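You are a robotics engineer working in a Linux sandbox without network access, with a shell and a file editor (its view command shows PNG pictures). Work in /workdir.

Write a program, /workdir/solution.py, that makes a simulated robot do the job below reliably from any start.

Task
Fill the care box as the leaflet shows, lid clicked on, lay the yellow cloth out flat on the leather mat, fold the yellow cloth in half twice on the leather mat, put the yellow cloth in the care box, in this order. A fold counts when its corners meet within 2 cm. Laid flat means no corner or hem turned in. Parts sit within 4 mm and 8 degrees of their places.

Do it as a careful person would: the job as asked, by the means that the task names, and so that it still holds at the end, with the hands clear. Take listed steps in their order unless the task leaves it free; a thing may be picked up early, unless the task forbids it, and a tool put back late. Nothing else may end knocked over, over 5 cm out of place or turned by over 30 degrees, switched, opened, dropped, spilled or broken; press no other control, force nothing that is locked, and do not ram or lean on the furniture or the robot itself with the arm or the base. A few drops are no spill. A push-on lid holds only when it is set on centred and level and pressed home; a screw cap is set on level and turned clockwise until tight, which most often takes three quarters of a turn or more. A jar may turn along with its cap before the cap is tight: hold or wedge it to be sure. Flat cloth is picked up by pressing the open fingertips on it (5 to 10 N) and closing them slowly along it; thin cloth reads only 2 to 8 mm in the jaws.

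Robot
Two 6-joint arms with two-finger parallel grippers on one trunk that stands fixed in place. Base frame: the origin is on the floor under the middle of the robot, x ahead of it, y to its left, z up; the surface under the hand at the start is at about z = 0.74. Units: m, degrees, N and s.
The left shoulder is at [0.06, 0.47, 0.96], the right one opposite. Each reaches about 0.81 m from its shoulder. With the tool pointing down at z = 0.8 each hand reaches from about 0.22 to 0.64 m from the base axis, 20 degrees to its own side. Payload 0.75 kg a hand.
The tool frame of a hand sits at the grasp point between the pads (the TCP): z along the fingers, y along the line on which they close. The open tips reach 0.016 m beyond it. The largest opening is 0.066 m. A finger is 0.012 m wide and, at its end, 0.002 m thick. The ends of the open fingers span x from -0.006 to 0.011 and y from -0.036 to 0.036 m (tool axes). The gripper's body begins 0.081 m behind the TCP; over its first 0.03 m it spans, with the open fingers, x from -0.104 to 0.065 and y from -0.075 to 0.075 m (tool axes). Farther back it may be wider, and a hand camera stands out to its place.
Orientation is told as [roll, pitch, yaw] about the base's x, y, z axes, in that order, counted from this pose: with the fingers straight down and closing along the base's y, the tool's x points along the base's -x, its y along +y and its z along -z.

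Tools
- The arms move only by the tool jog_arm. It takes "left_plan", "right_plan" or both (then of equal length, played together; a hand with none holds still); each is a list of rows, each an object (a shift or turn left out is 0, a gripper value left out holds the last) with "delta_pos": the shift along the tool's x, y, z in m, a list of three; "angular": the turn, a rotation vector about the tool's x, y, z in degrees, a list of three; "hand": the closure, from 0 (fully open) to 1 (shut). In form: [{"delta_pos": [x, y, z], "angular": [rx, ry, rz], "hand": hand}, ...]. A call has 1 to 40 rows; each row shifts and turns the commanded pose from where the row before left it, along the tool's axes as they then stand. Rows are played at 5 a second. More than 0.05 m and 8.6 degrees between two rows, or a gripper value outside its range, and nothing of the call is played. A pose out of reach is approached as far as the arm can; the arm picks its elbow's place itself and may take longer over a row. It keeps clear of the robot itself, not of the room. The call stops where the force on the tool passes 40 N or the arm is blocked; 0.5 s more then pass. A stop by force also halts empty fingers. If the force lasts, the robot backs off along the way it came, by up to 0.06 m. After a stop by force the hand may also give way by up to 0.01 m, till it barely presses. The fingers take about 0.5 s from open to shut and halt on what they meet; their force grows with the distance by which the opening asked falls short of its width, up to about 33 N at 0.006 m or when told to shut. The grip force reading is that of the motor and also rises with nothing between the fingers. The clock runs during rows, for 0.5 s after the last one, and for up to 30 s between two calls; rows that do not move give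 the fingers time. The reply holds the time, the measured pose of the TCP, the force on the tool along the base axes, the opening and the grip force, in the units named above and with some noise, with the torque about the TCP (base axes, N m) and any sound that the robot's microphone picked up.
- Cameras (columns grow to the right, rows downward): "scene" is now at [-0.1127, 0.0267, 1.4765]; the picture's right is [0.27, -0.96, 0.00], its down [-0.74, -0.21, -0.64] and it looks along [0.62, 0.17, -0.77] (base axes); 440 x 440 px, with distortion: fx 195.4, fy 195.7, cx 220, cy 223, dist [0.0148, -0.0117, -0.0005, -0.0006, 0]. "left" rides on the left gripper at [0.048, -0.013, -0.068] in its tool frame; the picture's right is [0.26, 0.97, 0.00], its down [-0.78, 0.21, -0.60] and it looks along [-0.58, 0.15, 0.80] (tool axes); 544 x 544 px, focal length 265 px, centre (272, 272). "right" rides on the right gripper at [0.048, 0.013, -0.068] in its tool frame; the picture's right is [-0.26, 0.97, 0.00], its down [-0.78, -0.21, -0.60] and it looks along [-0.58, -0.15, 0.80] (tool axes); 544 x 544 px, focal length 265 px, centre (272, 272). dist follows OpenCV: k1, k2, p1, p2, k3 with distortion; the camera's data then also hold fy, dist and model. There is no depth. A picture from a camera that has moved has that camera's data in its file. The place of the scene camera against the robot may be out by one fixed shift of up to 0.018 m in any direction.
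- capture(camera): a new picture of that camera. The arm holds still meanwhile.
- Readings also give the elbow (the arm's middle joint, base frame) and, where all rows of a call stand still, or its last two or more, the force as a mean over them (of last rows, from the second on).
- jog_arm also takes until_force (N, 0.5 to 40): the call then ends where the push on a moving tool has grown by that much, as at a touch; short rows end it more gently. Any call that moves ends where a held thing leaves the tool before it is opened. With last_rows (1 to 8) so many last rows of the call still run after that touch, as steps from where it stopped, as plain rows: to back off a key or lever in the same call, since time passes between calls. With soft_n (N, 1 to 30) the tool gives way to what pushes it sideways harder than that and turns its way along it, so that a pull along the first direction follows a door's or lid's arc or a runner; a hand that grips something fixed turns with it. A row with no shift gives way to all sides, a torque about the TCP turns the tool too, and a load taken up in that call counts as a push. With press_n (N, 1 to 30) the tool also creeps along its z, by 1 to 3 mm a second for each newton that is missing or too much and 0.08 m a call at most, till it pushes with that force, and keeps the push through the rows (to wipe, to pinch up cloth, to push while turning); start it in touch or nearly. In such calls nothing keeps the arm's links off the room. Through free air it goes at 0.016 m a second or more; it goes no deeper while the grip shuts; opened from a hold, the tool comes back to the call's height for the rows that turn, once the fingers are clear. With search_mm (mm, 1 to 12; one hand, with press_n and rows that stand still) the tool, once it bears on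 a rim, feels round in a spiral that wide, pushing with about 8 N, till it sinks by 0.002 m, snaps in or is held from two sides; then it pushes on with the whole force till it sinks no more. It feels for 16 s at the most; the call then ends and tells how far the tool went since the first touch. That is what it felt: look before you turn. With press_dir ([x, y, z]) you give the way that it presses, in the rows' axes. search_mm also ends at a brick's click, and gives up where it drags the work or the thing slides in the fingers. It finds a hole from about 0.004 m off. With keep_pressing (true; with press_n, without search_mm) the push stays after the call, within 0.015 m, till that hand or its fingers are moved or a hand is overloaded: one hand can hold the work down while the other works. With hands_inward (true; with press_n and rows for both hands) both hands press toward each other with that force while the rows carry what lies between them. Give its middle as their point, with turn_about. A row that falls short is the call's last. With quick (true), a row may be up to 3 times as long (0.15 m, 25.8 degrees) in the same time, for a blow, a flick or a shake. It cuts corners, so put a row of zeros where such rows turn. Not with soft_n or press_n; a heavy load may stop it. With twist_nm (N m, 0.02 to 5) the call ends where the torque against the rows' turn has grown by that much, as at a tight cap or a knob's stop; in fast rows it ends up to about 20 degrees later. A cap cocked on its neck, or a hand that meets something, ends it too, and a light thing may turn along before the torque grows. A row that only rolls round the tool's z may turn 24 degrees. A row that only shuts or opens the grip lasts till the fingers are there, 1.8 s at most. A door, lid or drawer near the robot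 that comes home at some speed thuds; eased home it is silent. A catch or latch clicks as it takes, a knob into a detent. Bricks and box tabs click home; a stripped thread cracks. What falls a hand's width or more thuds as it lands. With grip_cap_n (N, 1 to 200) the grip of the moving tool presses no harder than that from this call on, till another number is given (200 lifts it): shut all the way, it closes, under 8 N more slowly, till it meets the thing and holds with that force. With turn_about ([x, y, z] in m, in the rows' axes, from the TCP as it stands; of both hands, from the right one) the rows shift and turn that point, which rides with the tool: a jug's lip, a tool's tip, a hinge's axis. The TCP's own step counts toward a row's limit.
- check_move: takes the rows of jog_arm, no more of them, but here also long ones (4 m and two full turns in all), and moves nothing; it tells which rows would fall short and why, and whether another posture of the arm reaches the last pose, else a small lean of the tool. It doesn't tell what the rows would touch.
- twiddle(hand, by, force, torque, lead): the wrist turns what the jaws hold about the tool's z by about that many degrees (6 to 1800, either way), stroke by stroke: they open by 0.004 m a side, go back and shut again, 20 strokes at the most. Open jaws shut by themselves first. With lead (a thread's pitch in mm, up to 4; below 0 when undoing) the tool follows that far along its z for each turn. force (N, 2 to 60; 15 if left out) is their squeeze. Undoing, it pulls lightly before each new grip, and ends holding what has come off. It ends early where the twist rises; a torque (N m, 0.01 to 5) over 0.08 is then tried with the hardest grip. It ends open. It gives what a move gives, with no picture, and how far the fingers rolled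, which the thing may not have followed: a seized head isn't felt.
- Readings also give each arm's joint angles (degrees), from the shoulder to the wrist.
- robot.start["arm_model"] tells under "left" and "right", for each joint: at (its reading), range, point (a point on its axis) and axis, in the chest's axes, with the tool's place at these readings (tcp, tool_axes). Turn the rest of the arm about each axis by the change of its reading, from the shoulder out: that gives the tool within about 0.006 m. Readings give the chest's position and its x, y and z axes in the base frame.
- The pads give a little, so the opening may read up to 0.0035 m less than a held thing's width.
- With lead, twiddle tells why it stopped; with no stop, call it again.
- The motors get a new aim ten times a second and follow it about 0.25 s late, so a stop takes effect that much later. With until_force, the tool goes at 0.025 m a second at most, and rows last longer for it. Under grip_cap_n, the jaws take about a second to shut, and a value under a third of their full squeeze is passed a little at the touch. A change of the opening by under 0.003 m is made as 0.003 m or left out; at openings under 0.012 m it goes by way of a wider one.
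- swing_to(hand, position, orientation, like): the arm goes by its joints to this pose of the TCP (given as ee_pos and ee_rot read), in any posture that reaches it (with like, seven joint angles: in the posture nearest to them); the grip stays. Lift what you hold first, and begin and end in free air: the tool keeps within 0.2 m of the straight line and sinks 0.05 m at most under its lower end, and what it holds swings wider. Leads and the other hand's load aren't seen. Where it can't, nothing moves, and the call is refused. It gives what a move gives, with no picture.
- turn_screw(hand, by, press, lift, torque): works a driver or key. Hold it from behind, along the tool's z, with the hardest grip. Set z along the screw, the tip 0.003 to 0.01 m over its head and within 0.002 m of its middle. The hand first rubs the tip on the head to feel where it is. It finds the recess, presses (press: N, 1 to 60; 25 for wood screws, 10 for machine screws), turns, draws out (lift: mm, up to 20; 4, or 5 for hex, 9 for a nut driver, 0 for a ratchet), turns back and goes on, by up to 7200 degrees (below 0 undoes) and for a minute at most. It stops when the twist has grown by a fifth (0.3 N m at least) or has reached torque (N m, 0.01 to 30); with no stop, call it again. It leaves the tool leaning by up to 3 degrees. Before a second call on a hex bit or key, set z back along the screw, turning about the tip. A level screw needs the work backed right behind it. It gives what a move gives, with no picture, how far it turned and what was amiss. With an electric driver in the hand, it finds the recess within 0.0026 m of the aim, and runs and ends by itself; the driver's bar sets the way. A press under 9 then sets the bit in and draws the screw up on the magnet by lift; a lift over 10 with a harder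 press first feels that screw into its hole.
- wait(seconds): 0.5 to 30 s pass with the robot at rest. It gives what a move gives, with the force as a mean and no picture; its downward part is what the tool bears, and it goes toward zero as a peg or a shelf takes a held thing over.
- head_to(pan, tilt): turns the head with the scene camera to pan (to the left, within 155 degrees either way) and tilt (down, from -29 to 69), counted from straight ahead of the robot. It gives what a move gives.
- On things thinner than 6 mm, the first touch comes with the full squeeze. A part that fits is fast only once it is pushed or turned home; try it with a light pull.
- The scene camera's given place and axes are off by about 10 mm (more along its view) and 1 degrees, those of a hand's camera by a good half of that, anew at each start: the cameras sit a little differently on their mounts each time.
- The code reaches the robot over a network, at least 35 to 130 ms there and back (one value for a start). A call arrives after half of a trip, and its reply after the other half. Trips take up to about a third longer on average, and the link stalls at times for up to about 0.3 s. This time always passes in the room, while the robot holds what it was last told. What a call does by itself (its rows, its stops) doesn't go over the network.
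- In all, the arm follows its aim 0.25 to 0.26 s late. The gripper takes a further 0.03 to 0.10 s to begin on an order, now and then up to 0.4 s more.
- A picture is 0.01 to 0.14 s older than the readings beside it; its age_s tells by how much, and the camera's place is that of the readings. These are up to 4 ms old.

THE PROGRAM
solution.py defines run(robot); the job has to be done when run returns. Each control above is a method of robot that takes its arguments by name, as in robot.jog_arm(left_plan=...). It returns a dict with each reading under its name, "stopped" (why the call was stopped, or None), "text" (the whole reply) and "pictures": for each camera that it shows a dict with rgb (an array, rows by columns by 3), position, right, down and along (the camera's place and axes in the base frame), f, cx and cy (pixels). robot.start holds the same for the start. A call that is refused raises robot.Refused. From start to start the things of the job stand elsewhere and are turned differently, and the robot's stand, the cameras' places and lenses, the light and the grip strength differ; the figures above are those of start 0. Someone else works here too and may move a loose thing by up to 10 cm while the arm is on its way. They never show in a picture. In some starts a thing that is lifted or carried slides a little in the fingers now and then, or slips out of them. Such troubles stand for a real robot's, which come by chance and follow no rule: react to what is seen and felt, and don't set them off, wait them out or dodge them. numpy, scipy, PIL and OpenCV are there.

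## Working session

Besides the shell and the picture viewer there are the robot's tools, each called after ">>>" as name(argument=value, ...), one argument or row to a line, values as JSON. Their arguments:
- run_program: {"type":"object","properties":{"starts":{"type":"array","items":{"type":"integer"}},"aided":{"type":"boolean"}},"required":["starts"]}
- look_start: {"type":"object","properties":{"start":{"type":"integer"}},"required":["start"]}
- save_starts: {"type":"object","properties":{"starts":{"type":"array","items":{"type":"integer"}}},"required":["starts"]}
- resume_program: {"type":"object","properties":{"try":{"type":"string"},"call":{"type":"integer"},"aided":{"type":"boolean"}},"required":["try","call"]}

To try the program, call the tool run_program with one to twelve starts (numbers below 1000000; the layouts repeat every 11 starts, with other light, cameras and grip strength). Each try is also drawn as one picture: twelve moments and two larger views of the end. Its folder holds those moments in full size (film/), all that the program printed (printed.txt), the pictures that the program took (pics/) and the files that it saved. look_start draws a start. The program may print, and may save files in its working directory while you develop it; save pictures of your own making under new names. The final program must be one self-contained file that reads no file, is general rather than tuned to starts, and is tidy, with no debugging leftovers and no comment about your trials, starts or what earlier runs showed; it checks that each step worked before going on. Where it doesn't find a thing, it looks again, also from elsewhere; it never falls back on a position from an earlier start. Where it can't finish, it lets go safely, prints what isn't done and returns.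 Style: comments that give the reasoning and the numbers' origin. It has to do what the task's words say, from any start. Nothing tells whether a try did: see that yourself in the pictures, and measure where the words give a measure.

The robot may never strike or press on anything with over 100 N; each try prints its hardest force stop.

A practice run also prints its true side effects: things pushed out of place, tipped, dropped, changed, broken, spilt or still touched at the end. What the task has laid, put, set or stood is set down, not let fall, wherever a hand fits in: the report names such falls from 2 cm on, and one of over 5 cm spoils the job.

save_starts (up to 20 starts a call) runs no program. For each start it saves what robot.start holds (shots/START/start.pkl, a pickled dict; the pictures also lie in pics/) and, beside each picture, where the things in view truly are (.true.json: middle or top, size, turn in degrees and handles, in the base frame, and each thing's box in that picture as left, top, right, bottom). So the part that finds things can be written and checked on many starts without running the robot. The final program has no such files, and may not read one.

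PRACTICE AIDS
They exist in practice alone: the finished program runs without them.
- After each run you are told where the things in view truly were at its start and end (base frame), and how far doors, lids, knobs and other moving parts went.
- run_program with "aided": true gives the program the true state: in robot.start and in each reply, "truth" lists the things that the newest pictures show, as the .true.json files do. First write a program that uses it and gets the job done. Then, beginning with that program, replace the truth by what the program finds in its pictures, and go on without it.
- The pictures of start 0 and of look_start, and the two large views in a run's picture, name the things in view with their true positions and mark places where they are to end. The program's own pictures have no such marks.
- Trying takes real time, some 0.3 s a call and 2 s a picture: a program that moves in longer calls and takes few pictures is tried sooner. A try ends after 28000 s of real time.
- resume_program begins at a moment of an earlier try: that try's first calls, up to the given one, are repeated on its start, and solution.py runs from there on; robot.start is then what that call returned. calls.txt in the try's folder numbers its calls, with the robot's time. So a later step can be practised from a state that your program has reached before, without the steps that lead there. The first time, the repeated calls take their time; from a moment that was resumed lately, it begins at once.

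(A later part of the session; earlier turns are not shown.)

```bash
cd /workdir; sed -n 420,600p src/i_cloth.py; cat dev/t_z1.py; cat dev/t_w.py; cat dev/ex.py; cat dev/lib.py; cat dev/t_all.py
```

```text
                axes = rot(np.radians(lean) * np.cross(UP, near)) @ axes
                for _ in range(20):             # leant back towards the shoulder as far as the reach asks
                    if arm.stretch(tips - TIP * axes[:, 2], axes) > arm.REACH:
                        axes = rot(np.radians(1) * np.cross(heading(arm.outward(tips)), UP)) @ axes
                poses[hand] = tips - TIP * axes[:, 2], axes
            return poses
        return both

    def drape(self, both, back, lean):
        """Lifts the cloth by its middle line, and lays the two hanging halves down together.

        The halves hang 0.13 m low.  The hands first drag their mere ends towards the robot, which
        turns both the same way, and then come down on a curve that keeps them taut.
        """
        body = self.body
        self.carry(both(0, 0.16, 5), step=0.015)
        probe("up")
        self.carry(both(-back, 0.155, lean), step=0.015)
        body.settle(*HANDS, within=0.004, tries=2)
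        self.carry(*(both(nearer - back, height, lean) for nearer, height in (
            (0, 0.128), (0.045, 0.118), (0.11, 0.098), (0.16, 0.06), (0.195, 0.012), (0.215, 0.002))), step=0.012)
        note("   q", [np.round(body.state[h + "_joint angles"][4:]).astype(int).tolist() for h in HANDS], [round(1000 * body.fingertips(h)[2]) for h in HANDS])
        body.set_opening(HANDS, 0.02, 3)
        body.move_both({hand: (pos - 0.03 * axes[:, 2], axes) for hand, (pos, axes) in body.aim.items()},
                       {hand: (pos + [0, -0.07 * body.arms[hand].sign, 0.07], axes) for hand, (pos, axes) in body.aim.items()}, step=0.012)
        body.set_opening(HANDS, MAX_OPEN, grip_cap_n=200)

    def pinch_edge(self, hand, edge, inward, lean):
        """Pinches the cloth at a point of its edge, along that edge.  Returns the hand's pose."""
        body = self.body
        for inside, force in ((INSIDE, 7), (INSIDE + 0.003, 11), (INSIDE + 0.006, 15)):
            if self.pinch(hand, self.touching(hand, edge + inside * inward, bearing(inward), lean), force=force):
                return body.pose(hand)
            self.give_up_grip(hand)
        raise Miss("the cloth's edge was not gripped")

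    def fold_once(self, sheet):
        left_side, right_side, left = self.side_grips(sheet)
        held = {"left": self.pinch_edge("left", left_side, -left, 0),
                "right": self.pinch_edge("right", right_side - 0.002 * np.cross(left, UP) - 0.001 * left, left, 24)}
        self.drape(self.ridge(held), 0.1, 15)
        self.shape = "strip"
        sheet = self.look(self.middle, 0.34, 0.001)
        tell("once", sheet)
        probe("once")
        # Corners that miss each other by 0.02 make the strip 0.01 wider at that end.
        if not (sheet.is_rectangle(0.143, 0.291, 0.016) and sheet.sides[0] < 0.149 and sheet.sides[2] < 0.154 and sheet.share < 0.502):
            raise Miss("the first fold is uneven")
        return sheet

    def turn_to(self, sheet, place, turn, yaw):
        """Turns the folded cloth by some quarter turns, and squares it up at a place."""
        turn += yaw - sheet.yaw
        for _ in range(4):
            self.slide(sheet.centre, at_height(place, sheet.centre[2]), -turn / 2, 1.05 * turn + 4 * np.sign(turn))     # the cloth lags a little
            sheet = self.look(place, 0.36, sheet.centre[2] - self.z)
            tell("spun", sheet)
            turn = yaw - sheet.yaw
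            if abs(turn) < 6 and norm((sheet.centre - place)[:2]) < 0.015:
                break
        return sheet

    def moved_end(self, point, corner, left):
        """How the strip's left end, beside the left hand, has moved: its shift to the left and ahead, and its turn.

        `point` was on the end's edge, and `corner` 0.006 inside it on the first fold.
        """
        view, across, ahead = self.eyes.shoot("left"), np.arange(-0.02, 0.03, 0.0005), np.cross(left, UP)

        def leaves_cloth(start, way):
            line = view.project(start + np.outer(across, way))
            cloth, mat = (sample(view.mask(name), line) > 0.5 for name in ("cloth", "reddish"))
            return across[np.flatnonzero(cloth[:-10] & ~cloth[1:-9] & mat[10:])[:1]]

        found = [(along, edge) for along in np.arange(-0.05, 0.025, 0.005) for edge in leaves_cloth(point + along * ahead, left)]
        if len(found) < 8:
            return 0.0, 0.0, 0.0
        slope, shift = np.polyfit(*np.transpose(found), 1)
        nearer = leaves_cloth(corner + (shift + slope * (corner - point) @ ahead) * left, -ahead)
        note("   EDGE", round(1000 * shift, 1), round(np.degrees(slope), 1), (1000 * nearer).round(1))
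        # The edge slants to the left as the strip turns to the left, most often about the near end of the new fold.
        return shift, -nearer[0] if len(nearer) else -slope * CLOTH_SIDE / 2, np.degrees(slope)

    def take_edge(self, sheet, where, step, opening):
        """Ploughs up the edge that `where` picks on a sheet, as (point, inward).  Returns the sheet as it lay."""
        for lower in (0.0, -0.001, 0.0015):
            if self.plough(*where(sheet), step + lower, opening):
                return sheet
            self.give_up_grip("left")
            sheet = self.look(sheet.centre, 0.34, sheet.centre[2] - self.z)
        raise Miss("the folded cloth was not gripped")

    def fold_twice(self, sheet):
        """Takes both layers at the right end and lays them on the left end."""
        sheet = self.take_edge(sheet, lambda now: (now.edge(now.corners[1] - 0.07 * now.ahead, -now.left), now.left), 0.0035, 0.05)
        body, left, ahead, self.shape = self.body, sheet.left, sheet.ahead, "packet"
        probe("shut")
        snap("shut")
        start, axes = body.fingertips("left"), body.pose("left")[1]
        end = sheet.edge(sheet.corners[2] - 0.067 * ahead, left)
        goal = end - 0.042 * left + 0.016 * UP

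        def on_arc(t, lean):
            tips = start + (goal - start) * (1 - np.cos(np.pi * t)) / 2 + 0.08 * np.sin(np.pi * t) * UP
            turned = rot(-np.radians(lean) * ahead) @ axes
            return {"left": (tips - TIP * turned[:, 2], turned)}

        # The lean in mid-air tips the loose corners over to the proper side.
        self.carry(*(on_arc(t, np.interp(t, [0, 0.45, 0.6], [0, 45, 0])) for t in np.linspace(0.05, 1, 20)), step=0.015)
        # The lower half may have been dragged along.  With the hand turned a little, its near corner is in the picture.
        pos, turned = on_arc(1, 0)["left"]
        self.carry({"left": (pos, about_z(12) @ turned)})
        body.settle("left", within=0.002, tries=2)
        probe("landed")
        snap("landed")
        shift, along, turn = self.moved_end(end, sheet.edge(end - 0.006 * left, -ahead), left)
        goal = goal + shift * left + (along + np.radians(turn) * 0.042) * ahead
        left, ahead, axes = (about_z(turn) @ way for way in (left, ahead, axes))
        self.carry(on_arc(1, 0), on_arc(1, 49), step=0.01)
        self.unhand("left", left)
        sheet = self.look(sheet.centre + 0.07 * left, 0.28, 0.004)
        probe("mid")
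        tell("laid", sheet)
        sheet = self.smooth(sheet)
        tell("twice", sheet)
        probe("end")
        if not self.is_packet(sheet):
            raise Miss("the second fold is uneven")
        return sheet

    def is_packet(self, sheet):
        """Halves that lie 0.02 askew at their corners cover a twentieth more than a quarter of the cloth."""
        return sheet.is_rectangle(0.145, 0.145, 0.02) and 0.225 < sheet.share < 0.262

    def fold(self):
        for _ in range(4):
            try:
                return self.fold_twice(self.fold_once(self.lay_out()))
            except Miss as miss:
                self.recover(miss)
        raise Trouble("the cloth is not folded")

    # -- into the box ------------------------------------------------------------
    def stow(self, sheet):
        """Drags the cloth into the tray by its first fold: held at any other edge, its layers shift."""
        tray = placed(self.eyes.find_box(), [*TRAY, BOX_FLOOR - BOX_HEIGHT])
        place = np.array([tray[0], self.middle[1] + 0.03, sheet.centre[2]])
        sheet = self.turn_to(sheet, place, -90, 0)
        probe("turned")
        sheet = self.take_edge(sheet, lambda now: (now.edge(now.centre, now.left), -now.left), 0.003, 0.045)
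        probe("shut")
        way = [[tray[0], sheet.centre[1] + 0.09, self.z + 0.042], tray + [0, -0.09, 0.04], tray + [0, -0.02, 0.035], tray + [0, 0.045, 0.017]]
        self.carry(*({"left": at_tips(point, attitude(0))} for point in way), step=0.015)
        self.let_go(["left"], 0.03, 0.0)
        for _ in range(3):
            sheet = self.look(tray, 0.28, tray[2] - self.z + 0.005)
            tell("stowed", sheet)
            gap = at_height(tray - sheet.centre, 0)
            if norm(gap) < 0.012:
                break
            start = sheet.centre + 0.03 * unit(gap)
            self.slide(start, start + gap, -90)
        probe("stowed")
        if abs((sheet.outline - tray) @ about_z(self.eyes.box[3]))[:, :2].max() > TRAY_SIZE[0] / 2:
            raise Trouble("the cloth does not lie in the tray")
from t_all import *
def wf(b): return '%.1f/%.0f'%(1000*b.width('left'),b.state['left_finger_force'])
def plough2(c,edge,inward,grip,scoop,step=0.0035,op=0.05):
    b=c.body
    pose=c.touching("left", at_height(edge, c.z + step / 2) + (op / 2 - 0.005) * inward, wrap(bearing(inward) + 90, 180))
    c.seat("left", c.tipped(pose, inward, step / op), op, 0.0013, 7)
    pos,axes=b.aim['left']; ts=np.linspace(0,1,8)[1:]; ws=op+ts*(grip-op)
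    poses=[c.tipped((pos+0.6*(op-w)*inward,axes),inward,scoop*(min(step/max(w,1e-3),0.2)-step/op)) for w in ws]
    rows=b.rows('left',poses)
    for row,w in zip(rows,ws): row['hand']=float(1-w/MAX_OPEN)
    if b.press('left',7,rows+[{}],grip_cap_n=200): b.press('left',7,[{'hand':float(1-grip/MAX_OPEN)},{},{}])
    return pose[1]
def stroke(c,pinner,pin,hand,start,end,pinned=False,lift=True,lean=12):
    b=c.body; way=unit(at_height(end-start,0))
    def pose(h,p,least): 
        yaw=b.arms[h].outward(p)
        return c.touching(h,p,yaw,least) if h=='right' else at_tips(p,attitude(wrap(bearing(way),180) if pinner=='right' and 0 else bearing(way) if h==hand else 90,least,bearing(-way if h==hand else way)))
    if not pinned:
        b.travel(hand,*raised(pose(hand,end,lean),0.08))
        c.come_down(pinner,pose(pinner,pin,25),0.012,within=0.003); b.press(pinner,10,[{}]*4)
    c.come_down(hand,pose(hand,start,lean),0.03,within=0.002)
    c.rub(hand,2,pose(hand,end,lean)); b.shift(hand,0.04*UP,step=0.015)
    if lift: b.shift(pinner,0.04*UP,step=0.015); b.set_opening(HANDS,MAX_OPEN)
def trial(x,c,sheet,grip,scoop,last):
    b=c.body; left,ahead=sheet.left,sheet.ahead
    edge=sheet.edge(sheet.corners[1]-0.07*ahead,-left)
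    axes=plough2(c,edge,left,grip,scoop); w0=wf(b); probe('shut'); snap('shut')
    start=b.fingertips('left'); end=sheet.edge(sheet.corners[2]-0.067*ahead,left); goal=end-0.042*left+0.016*UP
    def on_arc(t,lean):
        tips = start + (goal - start) * (1 - np.cos(np.pi * t)) / 2 + 0.08 * np.sin(np.pi * t) * UP
        turned = rot(-np.radians(lean) * ahead) @ axes
        return {"left": (tips - TIP * turned[:, 2], turned)}
    c.carry(*(on_arc(t, np.interp(t, [0, 0.45, 0.6], [0, 45, 0])) for t in np.linspace(0.05, 1, 20)), step=0.015)
    pos, turned = on_arc(1, 0)["left"]
    if last: c.carry({"left": (pos, about_z(12) @ turned)}); b.settle("left", within=0.002, tries=2)
    probe('landed'); snap('landed'); note('TR',grip,scoop,w0,wf(b))
    if not last:
        c.carry(*(on_arc(t,0) for t in np.linspace(0.95,0.05,14)),step=0.02)
        pos,_=on_arc(0,0)['left']; c.carry({'left':(pos+0.002*UP-0.005*left,axes)},step=0.01)
        b.set_opening(['left'],0.012,1,grip_cap_n=200); b.press('left',7,[{}]*3)
        pos,axes=b.aim['left']; ws=np.linspace(0.012,0.05,6)[1:]
        rows=b.rows('left',[(pos-0.5*(w-0.012)*left,axes) for w in ws])
        for row,w in zip(rows,ws): row['hand']=float(1-w/MAX_OPEN)
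        b.press('left',5,rows+[{}]); c.give_up_grip('left'); probe('back')
        sheet=c.look(c.middle,0.34,0.001); tell('once',sheet)
        if sheet.share>0.35:
            edge=sheet.edge(sheet.corners[1]-0.065*sheet.ahead,-sheet.left); L=sheet.left
            stroke(c,'left',edge+0.21*L+0.002*UP,'right',edge+0.075*L,edge-0.003*L); probe('stroked')
            sheet=c.look(c.middle,0.34,0.001); tell('once',sheet)
        return sheet
    shift, along, turn = c.moved_end(end, sheet.edge(end - 0.006 * left, -ahead), left)
    goal = goal + shift * left + (along + np.radians(turn) * 0.042) * ahead
    left, ahead, axes = (about_z(turn) @ way for way in (left, ahead, axes))
    c.carry(on_arc(1, 0), on_arc(1, 49), step=0.01); note('LEANT',wf(b))
    c.unhand("left", left)
    sheet = c.look(sheet.centre + 0.07 * left, 0.28, 0.004); probe("mid"); tell("laid", sheet)
    pin=at_height(sheet.corners[0]+0.02*unit(sheet.ahead+sheet.left),c.z+0.004)
    if norm((pin-b.arms['right'].shoulder)[:2])>FARTHEST+0.003: sheet=c.smooth(sheet); probe('end'); return
    for k,(a,r) in enumerate(((65,0.145),(45,0.19),(86,0.135))):
        way=heading(sheet.yaw+a)
        stroke(c,'right',pin,'left',pin+(r-0.08+0.025*(r<0.15))*way,pin+r*way,pinned=k>0,lift=k==2,lean=12 if k==1 else 25); probe('s%d'%k)
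    sheet=c.look(sheet.centre,0.28,0.004); tell('twice',sheet); probe('end')
V=[(0.003,0),(0.0042,1),(0.0042,0),(0.003,1)]
def go(x):
    c=Cloth(x.b,x.e); i=[0,1,2,3,5,6,8,9,10,11,12,16].index(START)
    Kit(x.b,x.e).place_box()
    c.draw_out=None
    Cloth.is_flat=lambda self,s: s.share>0.88
    s=c.lay_out()
    Sheet.is_rectangle=lambda *a:True
    try: s=c.fold_once(s)
    except Miss as m: note(m); s=c.look(c.middle,0.34,0.001)
    for k in range(3):
        if not 0.42<s.share<0.56: break
        s=trial(x,c,s,*V[(i+k)%4],k==2)
from t_all import *
def go(x):
    kit(x)
    c=Cloth(x.b,x.e)
    if START in (24,27,29,32):
        try: c.fold_once(c.lay_out())
        except Miss as m: note(m)
        note('FORCED RESET')
    c.stow(c.fold()); x.b.park(); note('ALL DONE')
"""dev harness: Body+Eyes with logging, and state kept for resume_program"""
import sys; sys.path.insert(0,'/workdir/dev')
from lib import *
import lib,os,re,traceback
START=int(re.search(r'start(\d+)',os.getcwd()).group(1)) if 'start' in os.getcwd() else -1
class Rec:
    def __init__(s,robot): s.r=robot; s.start=robot.start; s.Refused=robot.Refused; s.pics=[]; s.state=robot.start; s.truth=None; s.tag=''; s.n=0; s.last={}
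    def capture(s,camera):
        r=s.r.capture(camera=camera); s.n+=1; pic=r['pictures'][camera]; pic['cam']=camera; pic['tag']=s.tag or ' '.join(f.name for f in traceback.extract_stack()[-5:-2] if f.name not in('go','run','shoot'))[-22:]; pic['n']=s.n
        pic['state']={k:v for k,v in s.state.items() if k not in('pictures','truth','text')}
        pic['truth']=s.truth=r.get('truth'); s.pics.append(pic); return r
< truncated lines 261-284 >
...k) for h,m in zip(hands,m0))
class X:
    def __init__(s,robot,survey=False):
        s0=pickle.load(open('/workdir/shots/0/start.pkl','rb'))
        if len(robot.start.get('pictures',{}))<3:
            st=dict(robot.start)
            if 'left_ee_pos' not in st: st=dict(robot.wait(seconds=0.5))
            st['arm_model']=s0['arm_model']; st['pictures']=s0['pictures']; robot.start=st
        s.r=REC[0]=Rec(robot); lib.print=note; s.b=LBody(s.r); s.e=Eyes(s.b); f=f'/workdir/dev/cal/{START}.pkl'
        if os.path.exists(f) and not survey:
            c=pickle.load(open(f,'rb')); restore(c,s.b.arms,s.e.cameras); s.e.mat=c['mat']; s.e.box=c['box']
            for h in HANDS: s.b.resync(h)
            s.b.park() if robot.start['time']==0 else 0
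            if robot.start['time']==0: s.b.state=s.r.head_to(pan=12,tilt=53)
        else:
            s.e.survey(); pickle.dump(calstate(s.e),open(f,"wb"))
    def cap(s,cam,tag=''):
        s.r.tag=tag; v=View(s.r.capture(camera=cam)['pictures'][cam],s.e.cameras[cam]); s.r.tag=''; return v
    def T(s,name): return T(s.r.truth,name)
    def cloth(s,tag=''):
        s.cap('scene',tag); c=s.T('yellow cloth'); C=np.array(c['own_corners'])
        print(s.r.n,tag,'cloth',(C*1000).round().astype(int).tolist(),c.get('lies_open'),c.get('top_z'),{k:v for k,v in c.items() if k not in('own_corners','lies_open','top_z','name','corners','box','centre')} or '')
        s.off=s.e.mat[:3]-np.array([0.455,0.195+0.05*(START%11==8),0.742]); return C+s.off[:C.shape[1]]
    def st(s,h,tag=''):
        S=s.b.state; print(s.r.n,tag,h,'t',S['time'],'tip',s.b.fingertips(h),'F',S[h+'_wrist_force'],'w',S[h+'_width'],S[h+'_finger_force'],{k:v for k,v in S.items() if not k.startswith(('left','right','chest','head','t','pic','stopped'))} or '')
    def save(s): pickle.dump({'pics':s.r.pics,'start':s.r.start,'cal':calstate(s.e),'log':s.b.__dict__.get('log'),'slog':s.b.__dict__.get('slog')},open('data.pkl','wb'))
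    def P(s,h,tip,yaw,least=0,R=None,level=False):
        tip=np.array(tip,float); R=s.b.arms[h].leaning(tip,yaw,level,least) if R is None else R; return tip-TIP*R[:,2],R
def main(go,**k):
    def run(robot):
        x=X(robot,**k)
        try: go(x)
        except Exception as e: note(traceback.format_exc()); print(repr(e))
        finally: x.save()
    return run
def pinch(x,h,p,yaw,w=0.036,zt=0.741,press=6,n=6,cap=False,R=None,least=0,roll=0,sweep=0,soft=None,tag='',gcap=200,wend=0.0):
    b=x.b; A=b.arms[h]; A.REACH=0.575; pos,R=x.P(h,at_height(p,zt),yaw,R=R,level=True,least=least); del A.REACH
    R=R@rot([np.radians(roll-sweep),0,0]); cx=0.004-0.0045*np.clip(R[2,0]/0.15,-1,1); pos=at_height(p,zt)-TIP*R[:,2]-cx*R[:,0]
    b.travel(h,pos+0.03*UP,R,opening=w); b.move(h,(pos+0.012*UP,R),step=0.02); b.settle(h,within=0.001,tries=3)
    b.move(h,(pos+0.001*UP,R),step=0.01)
    o=dict(press_n=press,press_dir=(R.T@-UP).tolist())
    if soft: o['soft_n']=soft
    b.play({h:[{}]*5},**o)
    a=b.pose(h)[1]; t0=b.fingertips(h)+cx*a[:,0]; F=b.state[h+'_wrist_force'][2]
    if cap==True: x.cap(h,'pressed')
    o.pop('soft_n',0); w0=b.width(h)
    rows=[{'hand':float(1-(wend+(w0-wend)*(1-k/n))/MAX_OPEN)} for k in range(1,n+1)]; o['grip_cap_n']=gcap
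    if sweep:
        for r in rows[:n*2//3]: r['angular']=[2*sweep/(n*2//3),0,0]
        o['turn_about']=[0,0,TIP]
    if b.play({h:rows},**o): b.play({h:[rows[-1],{}]},**o)
    a2=b.pose(h)[1]
    print(x.r.n,tag,h[0],'tilt %.0f roll %.1f>%.1f'%(attitude_parts(R)[1],-np.degrees(a[2,1]),-np.degrees(a2[2,1])),(1000*(t0-at_height(p,zt))).round().astype(int),'F',F,'W',b.width(h),b.state[h+'_finger_force'])
    if cap: x.cap(h,tag or 'closed')
    return 0.0007<b.width(h)<0.025
def tipdir(x,view,c,z=0.742,r=0.03):
    """dev: direction in which the corner at c points, from the cloth mask"""
    a=np.arange(0,360,3.); P=at_height(c,z)+r*np.stack([heading(t) for t in a]); m=sample(view.mask('cloth'),view.project(P))
    v=(m[:,None]*np.stack([heading(t) for t in a])).sum(0); return bearing(-v),m.mean()*360
def pickyaw(x,h,p,d):
    out=x.b.arms[h].outward(p); return min((d+180,d),key=lambda y:abs(wrap(y-out))-(40 if y==d+180 else 0))
def release(x,hands,w=0.03,up=0.05):
    b=x.b; b.set_opening(hands,w,3)
    b.play({h:b.rows(h,b.line(h,b.aim[h],(b.aim[h][0]+up*UP,b.aim[h][1]),0.015)) for h in hands})

def getcorner(x,h,c,dist=0.22):
    v=x.e.look(h,at_height(c,0.742),dist); cs=seen_corners(v,Area.around(c,0.12,0.0007),0.742)
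    k=min(cs,key=lambda k:norm((k.tip-at_height(c,0.742))[:2])); print('corner',k.tip,[round(bearing(a)) for a in k.hems],np.round(k.lengths,3)); return k
def hempinch(x,h,k,i,w=0.05,along=None,inn=0.012,**o):
    p=k.tip+(along or w/2+0.009)*k.hems[i]+inn*k.hems[1-i]; yaw=bearing(k.hems[i])+90; out=x.b.arms[h].outward(p)
    yaw=out+wrap(yaw-out,180); return pinch(x,h,p,yaw,w=w,**o)
def two(x,xx,z,yc,d,yl=0,yr=0): return {'left':x.P('left',[xx,yc+d/2,z],yl),'right':x.P('right',[xx,yc-d/2,z],yr)}

def mk(C,i):
    """corner object from true corners"""
    t=at_height(C[i],0.743); return Corner(t,[unit(at_height(C[(i+d)%4]-C[i],0)) for d in(1,-1)],[.3,.3])
def top(x,tag,c=(0.41,0.19),dist=0.42):
    x.b.park('right'); x.r.tag=tag; v=x.e.look('left',at_height(c,0.74),dist,yaw=0,tilt=-8); x.r.tag=''; return v
def slide(x,h,p0,p1,zt=0.744,press=4,w=0.0,yaw=None,tag=''):
    b=x.b; A=b.arms[h]; A.REACH=0.57; p0=at_height(p0,zt); p1=at_height(p1,zt)
    yaw=A.outward(p0) if yaw is None else yaw
    far=max((p0,p1),key=lambda p:norm((p-A.shoulder)[:2])); R=A.leaning(far,yaw,w>0); del A.REACH
    cx=0.004-0.0045*np.clip(R[2,0]/0.15,-1,1); pos=p0-TIP*R[:,2]-cx*R[:,0]
    b.travel(h,pos+0.03*UP,R,opening=w); b.move(h,(pos+0.008*UP,R),step=0.02); b.settle(h,within=0.002,tries=2); b.move(h,(pos+0.001*UP,R),step=0.01)
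    o=dict(press_n=press,press_dir=(R.T@-UP).tolist()); n=int(np.ceil(norm(p1-p0)/0.006))
    b.play({h:[{}]*3+[{'delta_pos':(R.T@(p1-p0)/n).tolist()}]*n},**o)
    t=b.fingertips(h)+cx*R[:,0]; print(x.r.n,tag,'slide miss',(1000*(t-p1)).round(),b.state[h+'_wrist_force'])
    b.shift(h,0.03*UP,step=0.015)
def nextjob():
    f='/workdir/dev/queue.txt'; L=[l for l in open(f).read().split('\n') if l.strip()]
    open(f,'w').write('\n'.join(L[1:])); print('JOB',L[0]); return eval('dict(%s)'%L[0])
def laydown(x,hands,v,theta,L=0.135,end=0.012,drag=0.0,log=True,top=0.165,back=0,th0=0):
    """hands hold a crest; lift, then lay down moving along v"""
    b=x.b; p0={h:(b.fingertips(h),b.pose(h)[1]) for h in hands}; ax=np.cross(UP,v)
    def at(d,z,th=0):
        g={}
        for h in hands:
            R=rot(np.radians(th)*ax)@p0[h][1]; g[h]=(p0[h][0]+(d-back*(z!=top or d!=0))*v+z*UP-TIP*R[:,2],R)
        return g
    def go(*way,step):
        if len(hands)==2: b.move_both(*way,step=step)
        else: b.move(hands[0],*[w[hands[0]] for w in way],step=step)
    go(at(0,top),step=0.015)
    if log: x.cloth('up')
    go(at(1e-6,top-0.005,th0),*[at(0.01+(L+drag-0.01)*t,L+(end-L)*t,th0+(theta-th0)*t) for t in np.linspace(0,1,6)],step=0.012)
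    print('lag',[((b.aim[h][0]-b.pose(h)[0])*1000).round().tolist() for h in hands],[b.width(h) for h in hands])
    if log: x.cloth('down')
def letgo(x,hands,w=0.02,back=0.04):
    b=x.b; b.set_opening(hands,w,3)
    b.play({h:b.rows(h,b.line(h,b.aim[h],(b.aim[h][0]-back*b.aim[h][1][:,2],b.aim[h][1]),0.012)) for h in hands})
def gaps(C,pairs): print('gaps',[((C[i]-C[j])[:2]*1000).round().astype(int).tolist() for i,j in pairs])
def scoop(x,h,p,d,lean=45,w=0.025,run=0.035,before=0.012,press=5,zt=0.742,flip=False,cap=True,close=True,step=0.004,spin=0,tag=''):
    """lower finger slides on the mat along d, starting `before` ahead of edge point p"""
    b=x.b; d=unit(at_height(d,0)); out=b.arms[h].outward(p); yaw=out+wrap(bearing(d)+90-out,180)+180*flip
    R=attitude(yaw+spin,lean,bearing(d)); s=-np.sign(R[2,1])
    off=np.array([0.004,s*(w/2+0.002),TIP]); pos=at_height(p,zt)-before*d-R@off
    b.travel(h,pos+0.02*UP,R,opening=w); b.move(h,(pos+0.008*UP,R),step=0.02); b.settle(h,within=0.002,tries=2); b.move(h,(pos+0.001*UP,R),step=0.01)
    o=dict(press_n=press,press_dir=(R.T@-UP).tolist()); n=int(np.ceil(run/step))
    b.play({h:[{}]*3+[{'delta_pos':(R.T@d*run/n).tolist()}]*n},**o)
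    a,A=b.pose(h); print('scoop',tag,((a+A@off-at_height(p,zt))*1000).round(),b.state[h+'_wrist_force'])
    if cap: x.cap(h,tag)
    if not close: return
    n=4; b.play({h:[{'hand':float(1-w*(1-k/n)/MAX_OPEN),'delta_pos':[0,s*w/2/n*0.9,0]} for k in range(1,n+1)]+[{}]}); print('W',b.width(h)); b.resync(h)

def quiet(x):
    x.cap('scene','q'); return np.array(x.T('yellow cloth')['own_corners'])+x.e.mat[:3]-np.array([0.455,0.195+0.05*(START%11==8),0.742])
def edgegrip(x,h,p,d,w=0.044,gap=0.004,pin=0.0,press=8,zt=0.743,roll=1.5,gcap=5,n=6,flip=False,lean=0,cap=True,tag=''):
    """outer finger on the mat `gap` outside edge point p, inner finger on the cloth; d points inward"""
    b=x.b; A=b.arms[h]; d=unit(at_height(d,0)); out=A.outward(p); yaw=out+wrap(bearing(d)+90-out,180)+180*flip
    c=at_height(p,zt)+(w/2-gap)*d; A.REACH=0.575; R=A.leaning(c,yaw,True,lean); del A.REACH
    R=rot(np.radians(-roll)*np.cross(UP,d))@R; cx=0.004-0.0045*np.clip(R[2,0]/0.15,-1,1); pos=c-TIP*R[:,2]-cx*R[:,0]
    b.travel(h,pos+0.03*UP,R,opening=w); b.move(h,(pos+0.012*UP,R),step=0.02); b.settle(h,within=0.001,tries=3); b.move(h,(pos+0.001*UP,R),step=0.01)
    o=dict(press_n=press,press_dir=(R.T@-UP).tolist()); b.play({h:[{}]*5},**o); t0=b.fingertips(h)+cx*R[:,0]
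    if cap: x.cap(h,'pressed')
    w0=b.width(h); rows=[{'hand':float(1-w0*(1-k/n)/MAX_OPEN),'delta_pos':(R.T@d*pin*w/2/n).tolist()} for k in range(1,n+1)]; o['grip_cap_n']=gcap
    if b.play({h:rows+[{}]},**o): b.play({h:[{'hand':1.0},{}]},**o)
    print(x.r.n,tag,h[0],'tilt %.0f'%attitude_parts(R)[1],(1000*(t0-c)).round(),'moved',(1000*(b.fingertips(h)+cx*R[:,0]-t0)@d).round(),'W',b.width(h),b.state[h+'_finger_force'])
    if cap: x.cap(h,'closed')
    return 0.0007<b.width(h)<0.025
def carry(x,h,p1,R1,height,n=10,step=0.015):
    b=x.b; p0,R0=b.fingertips(h),b.pose(h)[1]; way=[]; rv=rot_vec(R1@R0.T)
    for t in np.linspace(0,1,n+1)[1:]:
        R=rot(rv*t)@R0; p=p0+(p1-p0)*(1-np.cos(np.pi*t))/2+height*np.sin(np.pi*t)*UP; way.append((p-TIP*R[:,2],R))
    return way
def spin(x,h,c0,c1,yaw0,by,w=0.066,press=4,zt=0.75):
    b=x.b; R=attitude(yaw0); pos=at_height(c0,zt)+TIP*UP-0.004*R[:,0]
    b.travel(h,pos+0.03*UP,R,opening=w); b.move(h,(pos+0.008*UP,R),step=0.02); b.settle(h,within=0.002,tries=2); b.move(h,(pos,R),step=0.01)
    n=int(np.ceil(max(abs(by)/6,norm(np.subtract(c1,c0)[:2])/0.006))); rows=[{}]*3; d=at_height(np.subtract(c1,c0),0)/n
    for k in range(n): rows.append({'delta_pos':(attitude(yaw0+by*k/n).T@d).tolist(),'angular':[0,0,-by/n]})
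    b.play({h:rows},press_n=press); print('spin',b.fingertips(h),np.round(attitude_parts(b.pose(h)[1])),b.state[h+'_wrist_force'])
    b.shift(h,0.04*UP,step=0.015)
import sys,pickle,time,glob
import builtins
REC=[None]
def note(*a):
    with open('notes.txt','a') as f: builtins.print(REC[0].n if REC[0] else '',*a,file=f)
def probe(tag):
    r=REC[0]; r.tag='probe '+tag; r.capture(camera='scene'); r.tag=''
    c=[o for o in r.truth or [] if o['name']=='yellow cloth']
    if c:
        C=np.array(c[0]['own_corners'])*1000; g=lambda i,j:(C[i]-C[j]).round().astype(int).tolist(); note('   P',tag,'A',C[0,:2].round().astype(int).tolist(),'D',g(3,0)[:2],*(('CB',g(2,1)[:2]) if abs(C[0]-C[1]).max()>150 else ('B',g(1,0),'C',g(2,0))),round(1000*c[0]['top_z']))
def snap(tag,h='left'):
    r=REC[0]; r.tag='snap '+tag; r.capture(camera=h); r.tag=''
def tell(tag,s):
    mm=lambda a:(1000*np.array(a)).round().astype(int).tolist()
    c=[o for o in REC[0].truth or [] if o['name']=='yellow cloth']; t=''
    if c:
        c=c[0]; C=np.array(c['own_corners'])[:,:2]; d=np.linalg.norm(C[:,None]-C,axis=2); u=np.sort(d[np.triu_indices(4,1)])
        t='TRUE %s z%d '%(c.get('lies_open'),1000*c['top_z'])+str(mm([d[0,2],d[1,3]] if tag=='taut' else u if tag=='flat' else u[:2] if tag in('once','spun') else u))
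    note(tag,'%.3f'%s.share,mm(s.sides),mm(s.diagonals),s.angles.round().astype(int).tolist(),mm(s.centre[:2]),round(s.yaw),t)
for f in sorted(glob.glob('/workdir/src/[a-y]_*.py')): exec(compile(open(f).read(),f,'exec'))
np.set_printoptions(precision=3,suppress=True,linewidth=200)
sys.path.insert(0,'/workdir/dev')
from mont import mont
def load(run): return pickle.load(open(glob.glob(f'/workdir/runs/{run}/data.pkl')[0],'rb'))
def T(truth,name): return [o for o in truth if o['name']==name][0]
def rd(st,h): return np.array(st[h+'_ee_pos']),Rotation.from_euler('xyz',st[h+'_ee_rot'],degrees=True).as_matrix()@FINGERS_DOWN
def setup(d):
    st=d['start']; arms={h:Arm(h,st) for h in HANDS}
    cams={h:Camera(st['pictures'][h],arms[h],rd(st,h)) for h in HANDS}; cams['scene']=Camera(st['pictures']['scene'])
    return arms,cams
def draw(view,pts=(),scale=2,cols=((0,255,0),(0,0,255),(255,0,0),(255,255,0))):
    im=cv2.resize(np.clip(view.rgb[...,::-1],0,255).astype(np.uint8),None,fx=scale,fy=scale,interpolation=cv2.INTER_CUBIC)
    for P,c in zip(pts,cols):
        for p in np.reshape(P,(-1,2)):
            if np.all(abs(p)<2000): cv2.circle(im,tuple(np.round(((p+0.5)*scale-0.5)*16).astype(int)),int(12*scale**0.5),c,-1,cv2.LINE_AA,4)
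    return im
def views(run):
    d=load(run); arms,cams=setup(d); c=d['cal']
    for h in HANDS: arms[h].offsets=c['off'][h]
    for n,(a,b,m) in c['cams'].items(): cams[n].error=a; cams[n].grey=b; cams[n].mount=m
    for h in HANDS:
        P=[p for p in d['pics'][:18] if p['cam']==h]
        if len(P)>5: cams[h].fingers=cv2.dilate(np.float32(np.max([p['rgb'] for p in P],0).mean(2)<0.5*cams[h].grey[2]),np.ones((9,9)))
    return d,(lambda i:View(d['pics'][i],cams[d['pics'][i]['cam']]))

def tpose(d,i,name,start):
    t=[o for o in d['pics'][i]['truth'] if o['name']==name]
    if not t: return None
    t=t[0]; m=d['cal']['mat']; p=at_height(t['centre'],t['foot_top_z'][1])-[0.455,0.195+0.05*(start%11==8),0.742]
    return np.r_[placed(m,p),t['yaw']+m[3],t['tilt'],0]

def tpose_(t,d,start):
    m=d['cal']['mat']; return placed(m,at_height(t['centre'],t['foot_top_z'][1])-[0.455,0.195+0.05*(start%11==8),0.742])
from ex import *
def tr(x,tag):
    """true corners by the newest picture"""
    if not x.r.truth: return
    c=[o for o in x.r.truth if o['name']=='yellow cloth']
    if not c: return note('TRUE',tag,'unseen')
    c=c[0]; C=np.array(c['own_corners'])
    g=lambda i,j:((C[i]-C[j])[:2]*1000).round().astype(int).tolist()
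    note('TRUE',tag,(C*1000).round().astype(int).tolist(),c.get('lies_open'),c.get('top_z'),'' if tag=='flat' else [g(0,3),g(1,2)]+([] if tag=='once' else [g(0,1),g(3,2)]))
def kit(x):
    k=Kit(x.b,x.e)
    for part in (TIN,LID,BRUSH):
        k.fill(part); note('IN',part.name)
    x.b.park(); note('KIT DONE')
def cloth(x):
    c=Cloth(x.b,x.e); c.stow(c.fold()); tr(x,'in'); x.b.park()
```

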